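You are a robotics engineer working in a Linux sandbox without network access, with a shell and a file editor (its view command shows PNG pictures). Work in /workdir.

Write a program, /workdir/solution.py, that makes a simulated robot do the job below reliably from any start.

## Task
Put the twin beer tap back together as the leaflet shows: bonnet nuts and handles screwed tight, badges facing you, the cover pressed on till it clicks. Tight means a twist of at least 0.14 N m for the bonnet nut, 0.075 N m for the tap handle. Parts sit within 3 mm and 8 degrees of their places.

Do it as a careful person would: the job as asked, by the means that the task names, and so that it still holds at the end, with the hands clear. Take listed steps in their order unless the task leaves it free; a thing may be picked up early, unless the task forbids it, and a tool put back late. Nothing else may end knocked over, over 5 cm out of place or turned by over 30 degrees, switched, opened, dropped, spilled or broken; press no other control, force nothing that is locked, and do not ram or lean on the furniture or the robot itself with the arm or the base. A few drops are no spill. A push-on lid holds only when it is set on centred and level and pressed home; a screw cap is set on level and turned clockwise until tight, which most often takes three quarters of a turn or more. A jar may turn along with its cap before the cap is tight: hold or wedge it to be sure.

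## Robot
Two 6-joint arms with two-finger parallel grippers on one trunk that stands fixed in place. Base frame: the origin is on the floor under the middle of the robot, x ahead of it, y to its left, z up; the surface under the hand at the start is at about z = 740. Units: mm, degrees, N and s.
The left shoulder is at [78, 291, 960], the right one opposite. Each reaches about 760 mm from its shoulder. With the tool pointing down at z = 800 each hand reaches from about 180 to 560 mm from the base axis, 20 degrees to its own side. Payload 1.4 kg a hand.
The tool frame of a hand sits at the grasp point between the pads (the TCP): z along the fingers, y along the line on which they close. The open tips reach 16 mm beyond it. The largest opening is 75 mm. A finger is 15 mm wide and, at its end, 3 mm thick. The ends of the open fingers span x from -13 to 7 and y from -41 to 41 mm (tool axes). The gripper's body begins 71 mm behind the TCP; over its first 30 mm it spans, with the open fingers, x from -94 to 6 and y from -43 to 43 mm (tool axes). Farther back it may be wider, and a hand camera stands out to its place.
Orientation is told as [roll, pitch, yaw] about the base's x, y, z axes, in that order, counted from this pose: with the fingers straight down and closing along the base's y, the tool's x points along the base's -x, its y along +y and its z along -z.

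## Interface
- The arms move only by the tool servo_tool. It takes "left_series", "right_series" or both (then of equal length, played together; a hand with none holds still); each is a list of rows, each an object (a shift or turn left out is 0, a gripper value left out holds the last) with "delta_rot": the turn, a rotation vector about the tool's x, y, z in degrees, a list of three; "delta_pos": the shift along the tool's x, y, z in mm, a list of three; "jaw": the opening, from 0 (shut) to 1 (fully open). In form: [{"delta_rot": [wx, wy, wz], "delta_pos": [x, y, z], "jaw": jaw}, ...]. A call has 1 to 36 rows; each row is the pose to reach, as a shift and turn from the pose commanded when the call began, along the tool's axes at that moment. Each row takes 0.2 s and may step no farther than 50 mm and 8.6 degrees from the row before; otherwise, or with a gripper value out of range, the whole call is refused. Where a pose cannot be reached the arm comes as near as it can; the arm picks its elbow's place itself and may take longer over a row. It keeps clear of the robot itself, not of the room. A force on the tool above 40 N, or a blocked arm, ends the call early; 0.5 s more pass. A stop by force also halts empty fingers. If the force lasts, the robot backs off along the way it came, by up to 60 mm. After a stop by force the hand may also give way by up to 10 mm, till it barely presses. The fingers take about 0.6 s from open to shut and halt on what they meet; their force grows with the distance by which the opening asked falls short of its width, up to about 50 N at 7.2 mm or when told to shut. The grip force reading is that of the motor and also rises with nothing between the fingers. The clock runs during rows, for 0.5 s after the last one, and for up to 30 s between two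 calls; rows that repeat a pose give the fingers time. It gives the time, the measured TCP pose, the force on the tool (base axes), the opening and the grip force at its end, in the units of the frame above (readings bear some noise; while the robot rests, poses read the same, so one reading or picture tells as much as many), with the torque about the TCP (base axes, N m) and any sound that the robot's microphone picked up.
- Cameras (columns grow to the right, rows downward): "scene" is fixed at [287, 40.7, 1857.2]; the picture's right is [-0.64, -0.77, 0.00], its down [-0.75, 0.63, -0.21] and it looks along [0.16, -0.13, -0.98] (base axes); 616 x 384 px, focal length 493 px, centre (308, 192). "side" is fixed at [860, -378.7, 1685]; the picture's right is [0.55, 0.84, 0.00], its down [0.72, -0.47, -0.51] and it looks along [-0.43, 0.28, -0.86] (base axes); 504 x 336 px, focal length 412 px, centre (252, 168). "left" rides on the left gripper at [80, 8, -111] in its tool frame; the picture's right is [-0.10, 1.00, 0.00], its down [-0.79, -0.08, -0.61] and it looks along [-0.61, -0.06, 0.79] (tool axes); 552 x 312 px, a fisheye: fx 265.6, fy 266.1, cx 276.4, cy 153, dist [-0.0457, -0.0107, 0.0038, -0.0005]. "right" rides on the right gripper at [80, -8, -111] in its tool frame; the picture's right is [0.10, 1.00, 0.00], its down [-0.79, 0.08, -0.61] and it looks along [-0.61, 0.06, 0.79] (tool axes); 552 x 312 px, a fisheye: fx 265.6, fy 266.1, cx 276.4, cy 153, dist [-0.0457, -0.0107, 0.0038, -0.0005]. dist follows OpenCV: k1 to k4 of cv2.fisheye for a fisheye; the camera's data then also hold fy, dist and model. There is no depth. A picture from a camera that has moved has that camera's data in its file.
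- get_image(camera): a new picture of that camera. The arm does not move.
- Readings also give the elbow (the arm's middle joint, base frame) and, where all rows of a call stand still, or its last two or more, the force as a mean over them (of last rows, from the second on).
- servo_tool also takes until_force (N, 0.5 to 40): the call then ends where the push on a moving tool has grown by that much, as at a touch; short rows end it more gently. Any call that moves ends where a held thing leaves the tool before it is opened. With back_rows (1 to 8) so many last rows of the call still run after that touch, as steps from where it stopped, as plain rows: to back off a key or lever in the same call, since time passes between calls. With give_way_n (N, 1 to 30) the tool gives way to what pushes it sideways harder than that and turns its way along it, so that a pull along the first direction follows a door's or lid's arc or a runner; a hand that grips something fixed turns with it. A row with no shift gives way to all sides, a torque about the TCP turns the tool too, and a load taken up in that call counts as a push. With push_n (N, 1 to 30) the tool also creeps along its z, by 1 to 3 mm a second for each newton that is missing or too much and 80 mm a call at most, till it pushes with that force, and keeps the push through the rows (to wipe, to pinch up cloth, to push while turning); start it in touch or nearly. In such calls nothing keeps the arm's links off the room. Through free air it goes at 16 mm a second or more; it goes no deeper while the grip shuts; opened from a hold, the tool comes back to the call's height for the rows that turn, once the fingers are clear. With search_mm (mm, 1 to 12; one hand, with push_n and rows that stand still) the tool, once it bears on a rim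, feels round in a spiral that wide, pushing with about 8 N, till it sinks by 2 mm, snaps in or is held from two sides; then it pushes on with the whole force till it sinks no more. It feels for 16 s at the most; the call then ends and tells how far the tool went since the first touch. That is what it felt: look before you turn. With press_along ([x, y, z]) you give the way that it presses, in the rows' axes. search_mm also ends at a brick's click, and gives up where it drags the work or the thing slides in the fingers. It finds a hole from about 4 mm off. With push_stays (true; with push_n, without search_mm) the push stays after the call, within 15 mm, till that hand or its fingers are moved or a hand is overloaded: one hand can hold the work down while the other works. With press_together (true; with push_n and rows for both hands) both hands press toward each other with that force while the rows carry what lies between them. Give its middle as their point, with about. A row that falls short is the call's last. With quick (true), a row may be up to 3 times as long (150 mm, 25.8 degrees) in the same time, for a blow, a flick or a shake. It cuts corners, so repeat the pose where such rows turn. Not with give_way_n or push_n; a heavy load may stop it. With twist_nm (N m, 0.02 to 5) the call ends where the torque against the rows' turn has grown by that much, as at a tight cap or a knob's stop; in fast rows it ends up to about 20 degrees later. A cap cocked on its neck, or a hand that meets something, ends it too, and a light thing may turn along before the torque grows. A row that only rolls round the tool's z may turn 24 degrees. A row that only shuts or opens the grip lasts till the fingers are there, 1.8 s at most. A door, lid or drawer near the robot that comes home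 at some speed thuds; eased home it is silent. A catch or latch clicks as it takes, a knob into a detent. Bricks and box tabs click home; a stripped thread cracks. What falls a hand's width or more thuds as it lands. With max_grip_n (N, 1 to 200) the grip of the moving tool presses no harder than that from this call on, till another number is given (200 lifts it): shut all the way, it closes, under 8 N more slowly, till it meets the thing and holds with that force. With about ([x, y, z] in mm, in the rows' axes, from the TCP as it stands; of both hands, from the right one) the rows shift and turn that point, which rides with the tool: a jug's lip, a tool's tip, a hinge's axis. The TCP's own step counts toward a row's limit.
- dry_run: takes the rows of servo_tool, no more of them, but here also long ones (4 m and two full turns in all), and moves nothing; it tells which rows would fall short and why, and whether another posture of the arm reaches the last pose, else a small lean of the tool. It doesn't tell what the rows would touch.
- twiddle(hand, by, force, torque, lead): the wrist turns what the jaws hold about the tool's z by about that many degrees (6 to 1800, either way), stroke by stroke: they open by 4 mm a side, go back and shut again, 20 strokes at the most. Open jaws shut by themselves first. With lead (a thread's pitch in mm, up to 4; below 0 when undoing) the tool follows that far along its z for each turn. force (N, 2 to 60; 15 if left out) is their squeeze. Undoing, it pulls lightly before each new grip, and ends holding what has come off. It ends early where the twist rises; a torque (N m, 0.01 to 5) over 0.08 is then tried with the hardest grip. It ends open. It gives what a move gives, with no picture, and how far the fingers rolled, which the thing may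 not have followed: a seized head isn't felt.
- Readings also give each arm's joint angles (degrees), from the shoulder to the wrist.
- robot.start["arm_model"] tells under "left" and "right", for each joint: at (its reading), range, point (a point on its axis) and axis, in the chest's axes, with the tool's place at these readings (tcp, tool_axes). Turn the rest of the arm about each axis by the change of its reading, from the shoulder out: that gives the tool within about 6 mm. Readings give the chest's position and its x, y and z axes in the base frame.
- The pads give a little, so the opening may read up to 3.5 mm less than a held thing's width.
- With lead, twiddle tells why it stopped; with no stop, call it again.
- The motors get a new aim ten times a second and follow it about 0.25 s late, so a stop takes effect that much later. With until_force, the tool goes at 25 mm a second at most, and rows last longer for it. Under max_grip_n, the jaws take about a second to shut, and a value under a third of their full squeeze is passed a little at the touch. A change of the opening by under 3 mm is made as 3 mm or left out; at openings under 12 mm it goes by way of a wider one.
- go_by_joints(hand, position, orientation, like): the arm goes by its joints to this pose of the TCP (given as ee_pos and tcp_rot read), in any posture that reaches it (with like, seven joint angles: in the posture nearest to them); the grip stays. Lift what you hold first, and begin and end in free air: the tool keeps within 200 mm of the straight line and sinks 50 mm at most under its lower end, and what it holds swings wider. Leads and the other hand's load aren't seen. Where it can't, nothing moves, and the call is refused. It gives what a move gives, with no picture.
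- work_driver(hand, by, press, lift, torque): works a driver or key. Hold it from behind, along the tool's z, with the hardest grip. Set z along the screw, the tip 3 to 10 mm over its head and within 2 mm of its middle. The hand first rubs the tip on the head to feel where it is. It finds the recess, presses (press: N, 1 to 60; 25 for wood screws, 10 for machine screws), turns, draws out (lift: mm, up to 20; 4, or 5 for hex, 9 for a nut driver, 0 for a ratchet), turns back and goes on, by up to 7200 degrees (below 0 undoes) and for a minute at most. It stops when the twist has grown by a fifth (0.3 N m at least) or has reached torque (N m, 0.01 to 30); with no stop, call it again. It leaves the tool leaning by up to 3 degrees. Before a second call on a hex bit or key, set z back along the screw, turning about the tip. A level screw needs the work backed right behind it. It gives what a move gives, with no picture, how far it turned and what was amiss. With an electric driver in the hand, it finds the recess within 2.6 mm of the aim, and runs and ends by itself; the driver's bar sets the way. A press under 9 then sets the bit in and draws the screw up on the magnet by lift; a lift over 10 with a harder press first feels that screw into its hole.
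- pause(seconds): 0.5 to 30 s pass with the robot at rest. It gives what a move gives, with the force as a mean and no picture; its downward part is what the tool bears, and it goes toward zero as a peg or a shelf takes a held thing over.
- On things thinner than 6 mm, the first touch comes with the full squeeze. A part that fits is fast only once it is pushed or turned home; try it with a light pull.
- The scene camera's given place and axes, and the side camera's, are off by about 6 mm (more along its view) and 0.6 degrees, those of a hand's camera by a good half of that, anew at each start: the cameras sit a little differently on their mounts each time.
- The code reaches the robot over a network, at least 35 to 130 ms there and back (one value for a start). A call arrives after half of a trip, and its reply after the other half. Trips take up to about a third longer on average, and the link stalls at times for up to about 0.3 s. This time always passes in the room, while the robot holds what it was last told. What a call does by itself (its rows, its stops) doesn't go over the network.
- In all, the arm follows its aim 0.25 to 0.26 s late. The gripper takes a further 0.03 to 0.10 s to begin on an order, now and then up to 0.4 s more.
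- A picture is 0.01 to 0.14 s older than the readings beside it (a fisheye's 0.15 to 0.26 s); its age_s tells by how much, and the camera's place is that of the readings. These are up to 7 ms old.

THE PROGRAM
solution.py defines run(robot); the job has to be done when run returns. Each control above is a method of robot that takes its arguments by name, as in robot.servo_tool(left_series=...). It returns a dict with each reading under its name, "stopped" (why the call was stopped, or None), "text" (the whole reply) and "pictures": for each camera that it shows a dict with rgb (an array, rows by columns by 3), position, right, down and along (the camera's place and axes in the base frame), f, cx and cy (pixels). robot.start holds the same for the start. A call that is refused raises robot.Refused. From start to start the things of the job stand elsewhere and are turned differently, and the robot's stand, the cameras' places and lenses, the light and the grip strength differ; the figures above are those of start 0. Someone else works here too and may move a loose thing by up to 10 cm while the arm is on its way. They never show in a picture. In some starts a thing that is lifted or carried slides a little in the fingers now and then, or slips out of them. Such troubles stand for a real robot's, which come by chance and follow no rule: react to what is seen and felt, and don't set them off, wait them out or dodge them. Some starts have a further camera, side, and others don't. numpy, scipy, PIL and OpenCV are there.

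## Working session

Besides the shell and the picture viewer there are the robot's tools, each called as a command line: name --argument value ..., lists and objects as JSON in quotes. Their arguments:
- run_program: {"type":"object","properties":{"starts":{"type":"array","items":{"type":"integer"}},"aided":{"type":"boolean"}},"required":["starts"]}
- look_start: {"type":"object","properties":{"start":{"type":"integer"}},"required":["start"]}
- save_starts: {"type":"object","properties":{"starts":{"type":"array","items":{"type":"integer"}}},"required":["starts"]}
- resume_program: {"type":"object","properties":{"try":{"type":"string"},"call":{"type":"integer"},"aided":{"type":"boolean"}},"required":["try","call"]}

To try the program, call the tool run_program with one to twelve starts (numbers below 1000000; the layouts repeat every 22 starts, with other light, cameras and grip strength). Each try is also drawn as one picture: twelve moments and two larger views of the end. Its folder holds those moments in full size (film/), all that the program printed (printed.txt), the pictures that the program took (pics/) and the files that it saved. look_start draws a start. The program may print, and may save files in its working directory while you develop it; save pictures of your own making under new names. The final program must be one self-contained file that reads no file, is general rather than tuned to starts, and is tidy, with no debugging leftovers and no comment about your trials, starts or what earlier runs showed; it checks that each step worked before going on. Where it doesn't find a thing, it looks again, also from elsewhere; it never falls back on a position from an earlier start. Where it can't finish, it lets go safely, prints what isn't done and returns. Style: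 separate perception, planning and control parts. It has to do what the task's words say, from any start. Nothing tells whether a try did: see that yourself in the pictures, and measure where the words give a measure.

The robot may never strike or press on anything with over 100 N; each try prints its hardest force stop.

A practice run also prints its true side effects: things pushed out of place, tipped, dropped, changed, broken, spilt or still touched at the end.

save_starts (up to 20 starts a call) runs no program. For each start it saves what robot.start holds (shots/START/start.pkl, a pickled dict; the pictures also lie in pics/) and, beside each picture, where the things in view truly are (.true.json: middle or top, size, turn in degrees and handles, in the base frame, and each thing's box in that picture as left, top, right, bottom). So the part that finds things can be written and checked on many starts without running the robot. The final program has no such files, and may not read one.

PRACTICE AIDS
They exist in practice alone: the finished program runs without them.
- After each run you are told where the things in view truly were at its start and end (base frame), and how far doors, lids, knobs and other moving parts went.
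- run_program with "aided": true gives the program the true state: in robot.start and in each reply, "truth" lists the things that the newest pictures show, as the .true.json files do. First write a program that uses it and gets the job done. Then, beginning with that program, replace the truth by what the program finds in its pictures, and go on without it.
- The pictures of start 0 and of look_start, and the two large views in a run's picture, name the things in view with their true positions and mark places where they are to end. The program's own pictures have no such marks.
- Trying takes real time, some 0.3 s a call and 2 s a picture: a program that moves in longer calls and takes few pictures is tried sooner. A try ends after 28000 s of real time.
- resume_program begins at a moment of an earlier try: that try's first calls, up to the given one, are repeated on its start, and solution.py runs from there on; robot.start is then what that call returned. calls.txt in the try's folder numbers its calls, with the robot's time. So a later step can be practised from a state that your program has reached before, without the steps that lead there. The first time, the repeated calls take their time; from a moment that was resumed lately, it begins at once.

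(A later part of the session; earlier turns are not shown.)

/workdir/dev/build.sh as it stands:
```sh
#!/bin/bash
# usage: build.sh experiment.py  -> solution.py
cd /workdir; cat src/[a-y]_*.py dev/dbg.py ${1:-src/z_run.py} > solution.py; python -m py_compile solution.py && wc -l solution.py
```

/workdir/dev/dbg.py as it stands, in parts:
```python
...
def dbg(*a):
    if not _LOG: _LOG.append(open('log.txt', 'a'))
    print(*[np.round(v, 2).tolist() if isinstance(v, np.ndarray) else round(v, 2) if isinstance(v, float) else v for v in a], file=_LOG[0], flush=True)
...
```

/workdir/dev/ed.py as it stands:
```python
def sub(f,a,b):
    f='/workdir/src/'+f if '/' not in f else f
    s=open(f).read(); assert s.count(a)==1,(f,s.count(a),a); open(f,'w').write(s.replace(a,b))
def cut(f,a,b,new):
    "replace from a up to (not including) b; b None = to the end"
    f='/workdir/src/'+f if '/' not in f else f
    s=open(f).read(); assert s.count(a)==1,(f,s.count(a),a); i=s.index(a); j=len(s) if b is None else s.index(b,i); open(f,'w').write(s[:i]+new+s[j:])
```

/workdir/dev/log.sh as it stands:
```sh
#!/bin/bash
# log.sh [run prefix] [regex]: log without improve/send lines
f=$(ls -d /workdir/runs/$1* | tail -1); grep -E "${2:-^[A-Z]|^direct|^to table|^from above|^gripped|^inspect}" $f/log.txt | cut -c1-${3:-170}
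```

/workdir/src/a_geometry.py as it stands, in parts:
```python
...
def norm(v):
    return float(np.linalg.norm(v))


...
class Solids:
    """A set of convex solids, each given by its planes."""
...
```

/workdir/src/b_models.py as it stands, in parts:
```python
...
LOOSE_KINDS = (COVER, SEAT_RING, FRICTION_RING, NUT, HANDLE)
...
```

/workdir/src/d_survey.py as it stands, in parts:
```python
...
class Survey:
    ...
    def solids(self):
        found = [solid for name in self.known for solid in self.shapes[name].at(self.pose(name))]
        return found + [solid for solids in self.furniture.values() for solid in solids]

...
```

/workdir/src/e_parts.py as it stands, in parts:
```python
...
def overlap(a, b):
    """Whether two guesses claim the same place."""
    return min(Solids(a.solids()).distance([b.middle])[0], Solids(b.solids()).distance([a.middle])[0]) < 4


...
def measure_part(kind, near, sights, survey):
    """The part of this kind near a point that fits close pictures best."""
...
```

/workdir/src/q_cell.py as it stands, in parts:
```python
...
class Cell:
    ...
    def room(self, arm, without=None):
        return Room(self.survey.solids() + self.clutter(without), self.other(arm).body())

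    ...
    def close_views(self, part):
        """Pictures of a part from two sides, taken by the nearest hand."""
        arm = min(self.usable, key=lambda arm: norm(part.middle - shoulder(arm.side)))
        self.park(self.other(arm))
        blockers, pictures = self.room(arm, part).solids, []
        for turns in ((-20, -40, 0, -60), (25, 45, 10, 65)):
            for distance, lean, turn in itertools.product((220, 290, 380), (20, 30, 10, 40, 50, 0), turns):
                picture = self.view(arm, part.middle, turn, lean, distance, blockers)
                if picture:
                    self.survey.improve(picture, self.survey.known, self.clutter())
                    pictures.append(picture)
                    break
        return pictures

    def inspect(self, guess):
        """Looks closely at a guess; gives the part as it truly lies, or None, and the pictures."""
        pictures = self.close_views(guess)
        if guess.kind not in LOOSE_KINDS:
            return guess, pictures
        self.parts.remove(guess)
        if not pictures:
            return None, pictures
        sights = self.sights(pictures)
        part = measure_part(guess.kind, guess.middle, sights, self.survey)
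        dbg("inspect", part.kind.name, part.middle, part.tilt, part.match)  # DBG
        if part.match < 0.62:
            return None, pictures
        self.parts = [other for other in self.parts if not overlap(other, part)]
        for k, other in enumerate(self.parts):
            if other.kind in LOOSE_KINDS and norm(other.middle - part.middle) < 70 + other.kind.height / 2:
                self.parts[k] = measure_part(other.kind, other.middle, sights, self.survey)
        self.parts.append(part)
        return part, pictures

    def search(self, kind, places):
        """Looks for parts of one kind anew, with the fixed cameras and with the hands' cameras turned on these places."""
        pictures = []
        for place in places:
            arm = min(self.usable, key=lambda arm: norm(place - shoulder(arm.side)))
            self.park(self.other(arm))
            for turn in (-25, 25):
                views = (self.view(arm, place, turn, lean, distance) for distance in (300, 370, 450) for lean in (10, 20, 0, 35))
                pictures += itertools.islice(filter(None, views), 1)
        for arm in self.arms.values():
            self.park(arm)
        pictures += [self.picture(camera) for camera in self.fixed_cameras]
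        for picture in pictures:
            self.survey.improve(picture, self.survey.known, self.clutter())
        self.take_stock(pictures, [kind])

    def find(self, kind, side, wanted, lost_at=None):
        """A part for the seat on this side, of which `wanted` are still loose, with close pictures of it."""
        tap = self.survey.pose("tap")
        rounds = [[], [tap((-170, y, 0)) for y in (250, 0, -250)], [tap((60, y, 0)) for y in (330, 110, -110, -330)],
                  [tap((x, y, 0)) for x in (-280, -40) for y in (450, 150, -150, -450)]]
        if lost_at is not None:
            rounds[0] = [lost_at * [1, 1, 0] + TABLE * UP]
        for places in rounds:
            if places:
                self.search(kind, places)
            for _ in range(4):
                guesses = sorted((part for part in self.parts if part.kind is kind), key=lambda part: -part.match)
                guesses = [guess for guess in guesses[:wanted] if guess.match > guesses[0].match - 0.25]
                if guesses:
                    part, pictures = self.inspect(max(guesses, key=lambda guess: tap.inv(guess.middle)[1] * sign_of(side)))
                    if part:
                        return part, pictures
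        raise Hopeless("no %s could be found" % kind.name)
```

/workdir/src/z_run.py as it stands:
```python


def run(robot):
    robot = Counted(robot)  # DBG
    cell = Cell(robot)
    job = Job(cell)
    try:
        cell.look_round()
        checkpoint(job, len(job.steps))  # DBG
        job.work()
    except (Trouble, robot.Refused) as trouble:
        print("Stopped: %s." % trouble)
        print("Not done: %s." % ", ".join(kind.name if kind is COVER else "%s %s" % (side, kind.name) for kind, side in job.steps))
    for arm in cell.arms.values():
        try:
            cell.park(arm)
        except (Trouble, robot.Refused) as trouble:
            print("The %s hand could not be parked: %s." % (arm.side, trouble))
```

run_program --starts '[9,2]' --aided true

```text
start 9: the program ran to its end; ended at 219 s after 147 calls; force stops 0; side effects: none; picture: runs/046_start9/film.png
truly, at the start (base frame, mm): seat ring middle [361.0, 114.0, 756.0], turned -138.0 degrees; ball lever middle [456.0, 220.0, 788.0], turned -85.0 degrees; friction ring middle [472.0, 282.0, 754.0], turned 9.0 degrees; beer badge middle [462.0, 146.0, 783.0], turned -85.0 degrees; seat ring middle [391.0, -152.0, 746.0], turned 114.0 degrees; ball lever middle [537.0, -275.0, 788.0], turned -90.0 degrees; friction ring middle [653.0, -230.0, 744.0], turned 69.0 degrees; water badge middle [537.0, -200.0, 783.0], turned -90.0 degrees; bonnet nut middle [544.0, 221.0, 757.0], turned 155.0 degrees; tap handle middle [332.0, 355.0, 755.0], turned 43.0 degrees; bonnet nut middle [653.0, -327.0, 757.0], turned 28.0 degrees; tap handle middle [369.0, -221.0, 751.0], turned -159.0 degrees; manifold cover middle [385.0, 41.0, 747.0], turned -131.0 degrees; parts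 board middle [416.0, 217.0, 759.0], turned -85.0 degrees; parts board middle [497.0, -275.0, 759.0], turned -90.0 degrees
truly, at the end (base frame, mm): seat ring middle [361.0, 114.0, 756.0], turned -138.0 degrees; ball lever middle [456.0, 220.0, 788.0], turned -85.0 degrees; friction ring middle [472.0, 282.0, 754.0], turned 9.0 degrees; beer badge middle [462.0, 146.0, 783.0], turned -85.0 degrees; seat ring middle [391.0, -152.0, 746.0], turned 114.0 degrees; ball lever middle [537.0, -275.0, 788.0], turned -90.0 degrees; friction ring middle [653.0, -230.0, 744.0], turned 69.0 degrees; water badge middle [537.0, -200.0, 783.0], turned -90.0 degrees; bonnet nut middle [544.0, 221.0, 757.0], turned 155.0 degrees; tap handle middle [332.0, 355.0, 755.0], turned 43.0 degrees; bonnet nut middle [653.0, -327.0, 757.0], turned 28.0 degrees; tap handle middle [369.0, -221.0, 751.0], turned -159.0 degrees; manifold cover middle [385.0, 41.0, 747.0], turned -131.0 degrees; parts board middle [416.0, 217.0, 759.0], turned -85.0 degrees; parts board middle [497.0, -275.0, 759.0], turned -90.0 degrees
Stopped: no cover could be found.
Not done: cover, left seat ring, right seat ring, left ball lever, right ball lever, left friction ring, right friction ring, left bonnet nut, right bonnet nut, left handle, right handle, left badge, right badge.

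start 2: the program ran to its end; ended at 440 s after 311 calls; force stops 0; side effects: none; picture: runs/046_start2/film.png
truly, at the start (base frame, mm): seat ring middle [296.0, -50.0, 746.0], turned -62.0 degrees; ball lever middle [599.0, 245.0, 788.0], turned -95.0 degrees; friction ring middle [359.0, 289.0, 744.0], turned -177.0 degrees; beer badge middle [592.0, 170.0, 783.0], turned -95.0 degrees; seat ring middle [327.0, 49.0, 746.0], turned 167.0 degrees; ball lever middle [464.0, -308.0, 788.0], turned -104.0 degrees; friction ring middle [401.0, 109.0, 744.0], turned -117.0 degrees; water badge middle [482.0, -236.0, 783.0], turned -104.0 degrees; bonnet nut middle [406.0, 371.0, 757.0], turned -97.0 degrees; tap handle middle [500.0, 196.0, 761.0], turned -106.0 degrees; bonnet nut middle [327.0, -313.0, 762.0], turned 86.0 degrees; tap handle middle [610.0, -159.0, 751.0], turned 173.0 degrees; manifold cover middle [392.0, -22.0, 747.0], turned 158.0 degrees; parts board middle [425.0, -299.0, 759.0], turned -104.0 degrees; parts board middle [559.0, 248.0, 759.0], turned -95.0 degrees
truly, at the end (base frame, mm): seat ring middle [296.0, -50.0, 746.0], turned -62.0 degrees; ball lever middle [599.0, 245.0, 788.0], turned -95.0 degrees; friction ring middle [359.0, 289.0, 744.0], turned -177.0 degrees; beer badge middle [592.0, 170.0, 783.0], turned -95.0 degrees; seat ring middle [327.0, 49.0, 746.0], turned 167.0 degrees; ball lever middle [464.0, -308.0, 788.0], turned -104.0 degrees; friction ring middle [401.0, 109.0, 744.0], turned -117.0 degrees; water badge middle [482.0, -236.0, 783.0], turned -104.0 degrees; bonnet nut middle [406.0, 371.0, 757.0], turned -97.0 degrees; tap handle middle [495.0, 190.0, 760.0], turned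 178.0 degrees; bonnet nut middle [327.0, -313.0, 762.0], turned 86.0 degrees; tap handle middle [610.0, -159.0, 751.0], turned 173.0 degrees; manifold cover middle [392.0, -22.0, 747.0], turned 158.0 degrees; parts board middle [425.0, -299.0, 759.0], turned -104.0 degrees; parts board middle [559.0, 248.0, 759.0], turned -95.0 degrees
Stopped: no cover could be found.
Not done: cover, left seat ring, right seat ring, left ball lever, right ball lever, left friction ring, right friction ring, left bonnet nut, right bonnet nut, left handle, right handle, left badge, right badge.
```

```bash
cd /workdir && dev/log.sh 046_start9 '^[A-Z]|^stock|^inspect|^measure|^tap|^align|board \[|^mount' 600 | grep -v improve | head -30; dev/log.sh 046_start2 '^stock|^inspect|^measure' 300 | head
```

```text
tap [572.59, -12.37, 1.15] 0.99
align ['scene'] [[232.0, 320.0]] 0.72
align ['side'] [[239.0, 307.0]] 0.78
left board [408.09, 220.23, 3.54] 0.57
right board [495.84, -267.23, -1.22] 0.53
mount left [80.27, 7.68, -112.25] 0.76
align ['left', 'left', 'left', 'left'] [[233.0, 319.0], [332.0, 482.0], [355.0, 504.0], [374.0, 536.0]] 0.7
mount right [79.62, -6.35, -115.09] 0.76
align ['right', 'right', 'right', 'right'] [[232.0, 329.0], [350.0, 504.0], [371.0, 528.0], [381.0, 529.0]] 0.71
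left board [419.39, 214.98, 6.16] 0.72
right board [499.47, -269.19, -0.4] 0.6
stock [('ball', 456, 222, 788, 1.0), ('badg', 463, 148, 783, 1.0), ('ball', 539, -271, 788, 1.0), ('badg', 539, -196, 783, 1.0), ('fric', 473, 284, 754, 0.87), ('bonn', 656, -324, 757, 0.83), ('seat', 362, 116, 755, 0.83), ('bonn', 544, 221, 757, 0.79), ('cove', 387, 40, 747, 0.8), ('hand', 588, 30, 755, 0.73), ('seat', 392, -149, 747, 0.8), ('hand', 373, -219, 750, 0.72), ('hand', 365, 37, 750, 0.61), ('fric', 653, -227, 748, 0.78), ('hand', 324, 370, 750, 0.66), ('hand', 619, -25, 762, 0.65), ('bonn', 208, -286, 761, 0.68), ('hand', 373, 61, 750, 0.52), ('bonn', 329, 352, 756, 0.48), ('seat'
CHECKPOINT 13 call 40 real 38 cpu 11
STEP cover left
measure cover [(0, -99, 0.39, 0.29), (13, 4, 0.44, 0.27)]
inspect cover [401.32, -213.1, 746.98] 0.47 0.34
measure cover [(0, -1, 0.22, 0.25), (69, -66, 0.51, 0.42)]
inspect cover [359.72, -222.93, 751.79] 68.65 0.43
measure cover [(38, 52, 0.65, 0.5), (2, 48, 0.41, 0.32)]
inspect cover [318.74, 372.38, 753.52] 38.32 0.55
stock [('ball', 456, 222, 788, 1.0), ('badg', 463, 148, 783, 1.0), ('ball', 539, -271, 788, 1.0), ('badg', 539, -196, 783, 1.0), ('fric', 473, 284, 754, 0.87), ('bonn', 656, -324, 757, 0.83), ('seat', 362, 116, 755, 0.83), ('bonn', 544, 221, 757, 0.79), ('hand', 588, 30, 755, 0.73), ('seat', 392, -149, 747, 0.8), ('hand', 373, -219, 750, 0.72), ('hand', 365, 37, 750, 0.61), ('fric', 653, -227, 748, 0.78), ('hand', 324, 370, 750, 0.66), ('hand', 619, -25, 762, 0.65), ('bonn', 208, -286, 761, 0.68), ('hand', 373, 61, 750, 0.52), ('bonn', 329, 352, 756, 0.48), ('seat', 336, -234, 750, 0.49), ('bo
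measure cover [(38, 52, 0.68, 0.54), (2, 42, 0.41, 0.32)]
inspect cover [318.08, 372.39, 754.29] 37.56 0.58
stock [('ball', 456, 222, 788, 1.0), ('badg', 463, 148, 783, 1.0), ('ball', 539, -271, 788, 1.0), ('badg', 539, -196, 783, 1.0), ('fric', 473, 284, 754, 0.87), ('bonn', 656, -324, 757, 0.83), ('seat', 362, 116, 755, 0.83), ('bonn', 544, 221, 757, 0.79), ('hand', 588, 30, 755, 0.73), ('seat', 392, -149, 747, 0.8), ('hand', 373, -219, 750, 0.72), ('hand', 365, 37, 750, 0.61), ('fric', 653, -227, 748, 0.78), ('hand', 324, 370, 750, 0.66), ('hand', 619, -25, 762, 0.65), ('bonn', 208, -286, 761, 0.68), ('hand', 373, 61, 750, 0.52), ('bonn', 329, 352, 756, 0.48), ('seat', 336, -234, 750, 0.49), ('bo
measure cover [(0, -125, 0.15, 0.16), (38, 168, 0.28, 0.24)]
inspect cover [358.95, -234.04, 749.89] 37.72 0.23
stock [('ball', 456, 222, 788, 1.0), ('badg', 463, 148, 783, 1.0), ('ball', 539, -271, 788, 1.0), ('badg', 539, -196, 783, 1.0), ('fric', 473, 284, 754, 0.87), ('bonn', 656, -324, 757, 0.83), ('seat', 362, 116, 755, 0.83), ('bonn', 544, 221, 757, 0.79), ('hand', 588, 30, 755, 0.73), ('seat', 392, -149, 747, 0.8), ('hand', 373, -219, 750, 0.72), ('hand', 365, 37, 750, 0.61), ('fric', 653, -227, 748, 0.78), ('hand', 324, 370, 750, 0.66), ('hand', 619, -25, 762, 0.65), ('bonn', 208, -286, 761, 0.68), ('hand', 373, 61, 750, 0.52), ('bonn', 329, 352, 756, 0.48), ('seat', 336, -234, 750, 0.49), ('bo
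measure cover [(38, 52, 0.64, 0.53), (2, 60, 0.41, 0.32)]
inspect cover [318.33, 372.59, 753.5] 37.84 0.55
measure cover [(1, -9, 0.39, 0.28), (21, 9, 0.43, 0.3)]
stock [('ball', 589, 240, 788, 1.0), ('badg', 582, 165, 783, 1.0), ('ball', 455, -312, 788, 1.0), ('badg', 472, -239, 783, 1.0), ('bonn', 396, 366, 757, 0.94), ('hand', 489, 189, 760, 0.87), ('hand', 602, -159, 750, 0.86), ('seat', 316, 45, 745, 0.89), ('fric', 350, 284, 744, 0.87), ('hand', 369, -5
measure cover [(46, -17, 0.69, 0.65), (1, 9, 0.26, 0.35)]
inspect cover [480.22, 173.12, 766.4] 45.54 0.64
stock [('ball', 589, 240, 788, 1.0), ('badg', 582, 165, 783, 1.0), ('ball', 455, -312, 788, 1.0), ('badg', 472, -239, 783, 1.0), ('bonn', 396, 366, 757, 0.94), ('hand', 602, -159, 750, 0.86), ('seat', 316, 45, 745, 0.89), ('fric', 350, 284, 744, 0.87), ('hand', 369, -5, 750, 0.77), ('seat', 285, -55
measure cover [(65, -25, 0.62, 0.5), (1, -40, 0.43, 0.36)]
inspect cover [496.1, 208.35, 762.18] 65.17 0.53
measure cover [(50, -15, 0.69, 0.6), (1, -177, 0.22, 0.37)]
inspect cover [480.23, 170.29, 765.14] 49.94 0.61
stock [('ball', 589, 240, 788, 1.0), ('badg', 582, 165, 783, 1.0), ('ball', 455, -312, 788, 1.0), ('badg', 472, -239, 783, 1.0), ('bonn', 396, 366, 757, 0.94), ('hand', 602, -159, 750, 0.86), ('seat', 316, 45, 745, 0.89), ('fric', 350, 284, 744, 0.87), ('hand', 369, -5, 750, 0.77), ('seat', 285, -55
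measure cover [(59, -23, 0.67, 0.44), (2, -17, 0.26, 0.36)]
```

```bash
cd /workdir/dev && python - <<'EOF'
from ed import *
f='q_cell.py'
sub(f,'''        blockers, pictures = self.room(arm, part).solids, []
''','''        others = [other for other in self.parts if other.match > 0.7 and not overlap(other, part)]
        blockers, pictures = Solids(self.survey.solids() + [solid for other in others for solid in other.solids()]), []
''')
cut(f,'''        self.parts.remove(guess)
''','''    def search(''','''        guess.match = 0.0
        if not pictures:
            return None, pictures
        sights = self.sights(pictures)
        part = measure_part(guess.kind, guess.middle, sights, self.survey)
        dbg("inspect", part.kind.name, part.middle, part.tilt, part.match)  # DBG
        if part.match < 0.62:
            return None, pictures
        for k, other in enumerate(self.parts):
            near = norm(other.middle - part.middle) < 70 + other.kind.height / 2
            if near and other.kind in LOOSE_KINDS and other.match > 0.45:
                self.parts[k] = other = measure_part(other.kind, other.middle, sights, self.survey)
                if overlap(other, part) and other.kind is not part.kind and other.match > part.match + 0.03:
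                    return None, pictures
        self.parts = [other for other in self.parts if other is not guess and not overlap(other, part)] + [part]
        return part, pictures

''')
sub(f,'''        for places in rounds:
            if places:
                self.search(kind, places)
''','''        for number, places in enumerate(rounds):
            if places:
                if number % 3 == 0:
                    self.parts = [part for part in self.parts if part.match > 0]
                self.search(kind, places)
''')
sub(f,'''if part.kind is kind), key=lambda part: -part.match)''','''if part.kind is kind and part.match > 0.4),
                                 key=lambda part: -part.match)''')
EOF
cd ..; dev/build.sh
```

```text
2450 solution.py
```

run_program --starts '[9,2]' --aided true

```text
start 9: the program ran to its end; ended at 1439 s after 771 calls; force stops 0; side effects: none; picture: runs/047_start9/film.png
truly, at the start (base frame, mm): seat ring middle [361.0, 114.0, 756.0], turned -138.0 degrees; ball lever middle [456.0, 220.0, 788.0], turned -85.0 degrees; friction ring middle [472.0, 282.0, 754.0], turned 9.0 degrees; beer badge middle [462.0, 146.0, 783.0], turned -85.0 degrees; seat ring middle [391.0, -152.0, 746.0], turned 114.0 degrees; ball lever middle [537.0, -275.0, 788.0], turned -90.0 degrees; friction ring middle [653.0, -230.0, 744.0], turned 69.0 degrees; water badge middle [537.0, -200.0, 783.0], turned -90.0 degrees; bonnet nut middle [544.0, 221.0, 757.0], turned 155.0 degrees; tap handle middle [332.0, 355.0, 755.0], turned 43.0 degrees; bonnet nut middle [653.0, -327.0, 757.0], turned 28.0 degrees; tap handle middle [369.0, -221.0, 751.0], turned -159.0 degrees; manifold cover middle [385.0, 41.0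, 747.0], turned -131.0 degrees; parts board middle [416.0, 217.0, 759.0], turned -85.0 degrees; parts board middle [497.0, -275.0, 759.0], turned -90.0 degrees
truly, at the end (base frame, mm): ball lever middle [506.0, 60.0, 855.0], turned -94.0 degrees; beer badge middle [462.0, 146.0, 783.0], turned -85.0 degrees; ball lever middle [507.0, -80.0, 855.0], turned -91.0 degrees; water badge middle [537.0, -200.0, 783.0], turned -90.0 degrees; bonnet nut middle [507.0, 60.0, 849.0], turned 128.0 degrees; tap handle middle [660.0, -1.0, 750.0], turned -126.0 degrees; bonnet nut middle [507.0, -80.0, 849.0], turned 47.0 degrees; tap handle middle [810.0, 307.0, 751.0], turned 10.0 degrees; manifold cover middle [582.0, -10.0, 843.0], turned -151.0 degrees; parts board middle [416.0, 217.0, 759.0], turned -85.0 degrees; parts board middle [497.0, -275.0, 759.0], turned -90.0 degrees
Stopped: the handle did not come tight.
Not done: left handle, right handle, left badge, right badge.

start 2: the program ran to its end; ended at 391 s after 248 calls; force stops 0; side effects: none; picture: runs/047_start2/film.png
truly, at the start (base frame, mm): seat ring middle [296.0, -50.0, 746.0], turned -62.0 degrees; ball lever middle [599.0, 245.0, 788.0], turned -95.0 degrees; friction ring middle [359.0, 289.0, 744.0], turned -177.0 degrees; beer badge middle [592.0, 170.0, 783.0], turned -95.0 degrees; seat ring middle [327.0, 49.0, 746.0], turned 167.0 degrees; ball lever middle [464.0, -308.0, 788.0], turned -104.0 degrees; friction ring middle [401.0, 109.0, 744.0], turned -117.0 degrees; water badge middle [482.0, -236.0, 783.0], turned -104.0 degrees; bonnet nut middle [406.0, 371.0, 757.0], turned -97.0 degrees; tap handle middle [500.0, 196.0, 761.0], turned -106.0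 degrees; bonnet nut middle [327.0, -313.0, 762.0], turned 86.0 degrees; tap handle middle [610.0, -159.0, 751.0], turned 173.0 degrees; manifold cover middle [392.0, -22.0, 747.0], turned 158.0 degrees; parts board middle [425.0, -299.0, 759.0], turned -104.0 degrees; parts board middle [559.0, 248.0, 759.0], turned -95.0 degrees
truly, at the end (base frame, mm): seat ring middle [296.0, -50.0, 746.0], turned -62.0 degrees; ball lever middle [599.0, 245.0, 788.0], turned -95.0 degrees; friction ring middle [359.0, 289.0, 744.0], turned -177.0 degrees; beer badge middle [592.0, 170.0, 783.0], turned -95.0 degrees; seat ring middle [327.0, 49.0, 746.0], turned 167.0 degrees; ball lever middle [464.0, -308.0, 788.0], turned -104.0 degrees; friction ring middle [401.0, 109.0, 744.0], turned -117.0 degrees; water badge middle [482.0, -236.0, 783.0], turned -104.0 degrees; bonnet nut middle [406.0, 371.0, 757.0], turned -97.0 degrees; tap handle middle [500.0, 196.0, 761.0], turned -106.0 degrees; bonnet nut middle [327.0, -313.0, 762.0], turned 86.0 degrees; tap handle middle [610.0, -159.0, 751.0], turned 173.0 degrees; manifold cover middle [235.0, 33.0, 747.0], turned 126.0 degrees; parts board middle [425.0, -299.0, 759.0], turned -104.0 degrees; parts board middle [559.0, 248.0, 759.0], turned -95.0 degrees
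Stopped: no cover could be found.
Not done: cover, left seat ring, right seat ring, left ball lever, right ball lever, left friction ring, right friction ring, left bonnet nut, right bonnet nut, left handle, right handle, left badge, right badge.
```

```bash
cd /workdir && wc -l src/*.py dev/*.py && cat dev/log.sh dev/build.sh
```

```text
   324 src/a_geometry.py
   147 src/b_models.py
   248 src/c_fit.py
   355 src/d_survey.py
   221 src/e_parts.py
   114 src/m_paths.py
   176 src/n_grasps.py
   136 src/p_arm.py
   204 src/q_cell.py
   199 src/r_carry.py
   124 src/s_fasten.py
   115 src/t_job.py
    18 src/z_run.py
    25 dev/arm0.py
    30 dev/cam.py
    19 dev/col.py
    69 dev/dbg.py
    21 dev/e1.py
     7 dev/ed.py
    29 dev/fing.py
    67 dev/fing2.py
    86 dev/fit0.py
    27 dev/fitkin.py
    64 dev/kin.py
    52 dev/lib.py
     6 dev/show.py
    38 dev/study.py
    28 dev/study2.py
    19 dev/t1.py
    16 dev/t10.py
    13 dev/t11.py
    12 dev/t12.py
    11 dev/t13.py
    37 dev/t14.py
    11 dev/t15.py
    39 dev/t16.py
     6 dev/t17.py
    10 dev/t18.py
    52 dev/t19.py
    25 dev/t2.py
    10 dev/t20.py
     9 dev/t3.py
    20 dev/t4.py
    17 dev/t5.py
    24 dev/t6.py
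    36 dev/t7.py
    30 dev/t8.py
    36 dev/t9.py
    23 dev/tap1.py
    63 dev/tap2.py
    24 dev/util.py
   102 dev/x.py
    86 dev/x0.py
    16 dev/x1.py
    24 dev/x2.py
    20 dev/x3.py
    16 dev/x4.py
  3756 total
#!/bin/bash
# log.sh [run prefix] [regex]: log without improve/send lines
f=$(ls -d /workdir/runs/$1* | tail -1); grep -E "${2:-^[A-Z]|^direct|^to table|^from above|^gripped|^inspect}" $f/log.txt | cut -c1-${3:-170}
#!/bin/bash
# usage: build.sh experiment.py  -> solution.py
cd /workdir; cat src/[a-y]_*.py dev/dbg.py ${1:-src/z_run.py} > solution.py; python -m py_compile solution.py && wc -l solution.py
```

```bash
cd /workdir && dev/log.sh 047_start2 | cut -c1-220 | head -60
```

```text
CHECKPOINT 13 call 44 real 41 cpu 15
STEP cover left
inspect cover [383.68, -26.05, 747.01] 0.21 0.81
direct 1.02 ('right', 20.153029937456658, 20.000000000314866)
T 1 cover - fit 0.77 off [-139.7, -11.9, -96.0] tilt 0 F [0, 0, 1] true -96.0 t0 e-t [-8, -4, 0]
T 2 cover - fit 0.80 off [-139.6, -12.1, -96.0] tilt 0 F [1, 0, 2] true -96.0 t0 e-t [-8, -4, 0]
gripped 42.7 43.6
T 3 cover H fit 0.76 off [-139.3, -13.7, -53.1] tilt 0 F [0, 0, -4] true -53.0 t0 e-t [-9, -4, 0]
T 4 cover H fit 0.74 off [-0.4, 1.2, 20.8] tilt 1 F [-8, -5, -2] true 17.0 t0 e-t [-4, -3, 4]
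TRY edge cover 2.5
TROUBLE cover left the right hand cannot reach that far
inspect cover [231.84, 26.62, 747.0] 0.61 0.73
direct 1.29 ('right', 19.615696156518826, 20.000000000314866)
T 5 cover - fit 0.78 off [-291.1, 41.1, -96.0] tilt 1 F [0, 0, 1] true -96.0 t0 e-t [-9, -5, 0]
T 6 cover - fit 0.77 off [-291.4, 41.5, -96.0] tilt 0 F [0, 0, 2] true -96.0 t0 e-t [-9, -5, 0]
gripped 42.8 43.6
T 7 cover H fit 0.77 off [-292.1, 40.7, -53.5] tilt 0 F [0, 2, -2] true -53.0 t0 e-t [-9, -5, -1]
T 8 cover H fit 0.74 off [-1.4, 0.4, 22.8] tilt 1 F [-8, -5, -2] true 23.0 t1 e-t [-8, -4, 0]
TRY edge cover 2.5
TROUBLE cover left the right hand cannot reach that far
inspect cover [230.39, 27.45, 746.96] 0.78 0.69
direct 1.33 ('right', 19.770341565517096, 20.000000000314866)
T 9 cover - fit 0.77 off [-292.6, 42.3, -95.9] tilt 1 F [-2, -2, 1] true -96.0 t0 e-t [-8, -5, 0]
T 10 cover - fit 0.76 off [-292.9, 42.8, -95.9] tilt 1 F [0, 0, 2] true -96.0 t0 e-t [-9, -5, 0]
gripped 42.7 43.6
T 11 cover H fit 0.76 off [-293.5, 43.6, -54.4] tilt 1 F [0, 0, -2] true -54.0 t0 e-t [-8, -5, 0]
T 12 cover H fit 0.76 off [1.9, 1.0, 19.5] tilt 1 F [0, -1, 1] true 20.0 t0 e-t [-9, -4, 0]
TRY edge cover 2.5
TROUBLE cover left the right hand cannot reach that far
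inspect cover [225.97, 27.86, 746.92] 0.54 0.58
inspect cover [495.54, 211.36, 763.43] 63.51 0.57
inspect cover [599.49, -183.36, 752.12] 63.38 0.59
inspect cover [480.43, 173.36, 766.24] 47.12 0.62
inspect cover [225.8, 27.52, 746.94] 0.64 0.58
inspect cover [598.81, -183.21, 753.05] 62.5 0.57
inspect cover [496.1, 211.2, 763.36] 64.15 0.57
inspect cover [480.5, 173.28, 766.11] 46.15 0.62
TROUBLE cover left no cover could be found
```

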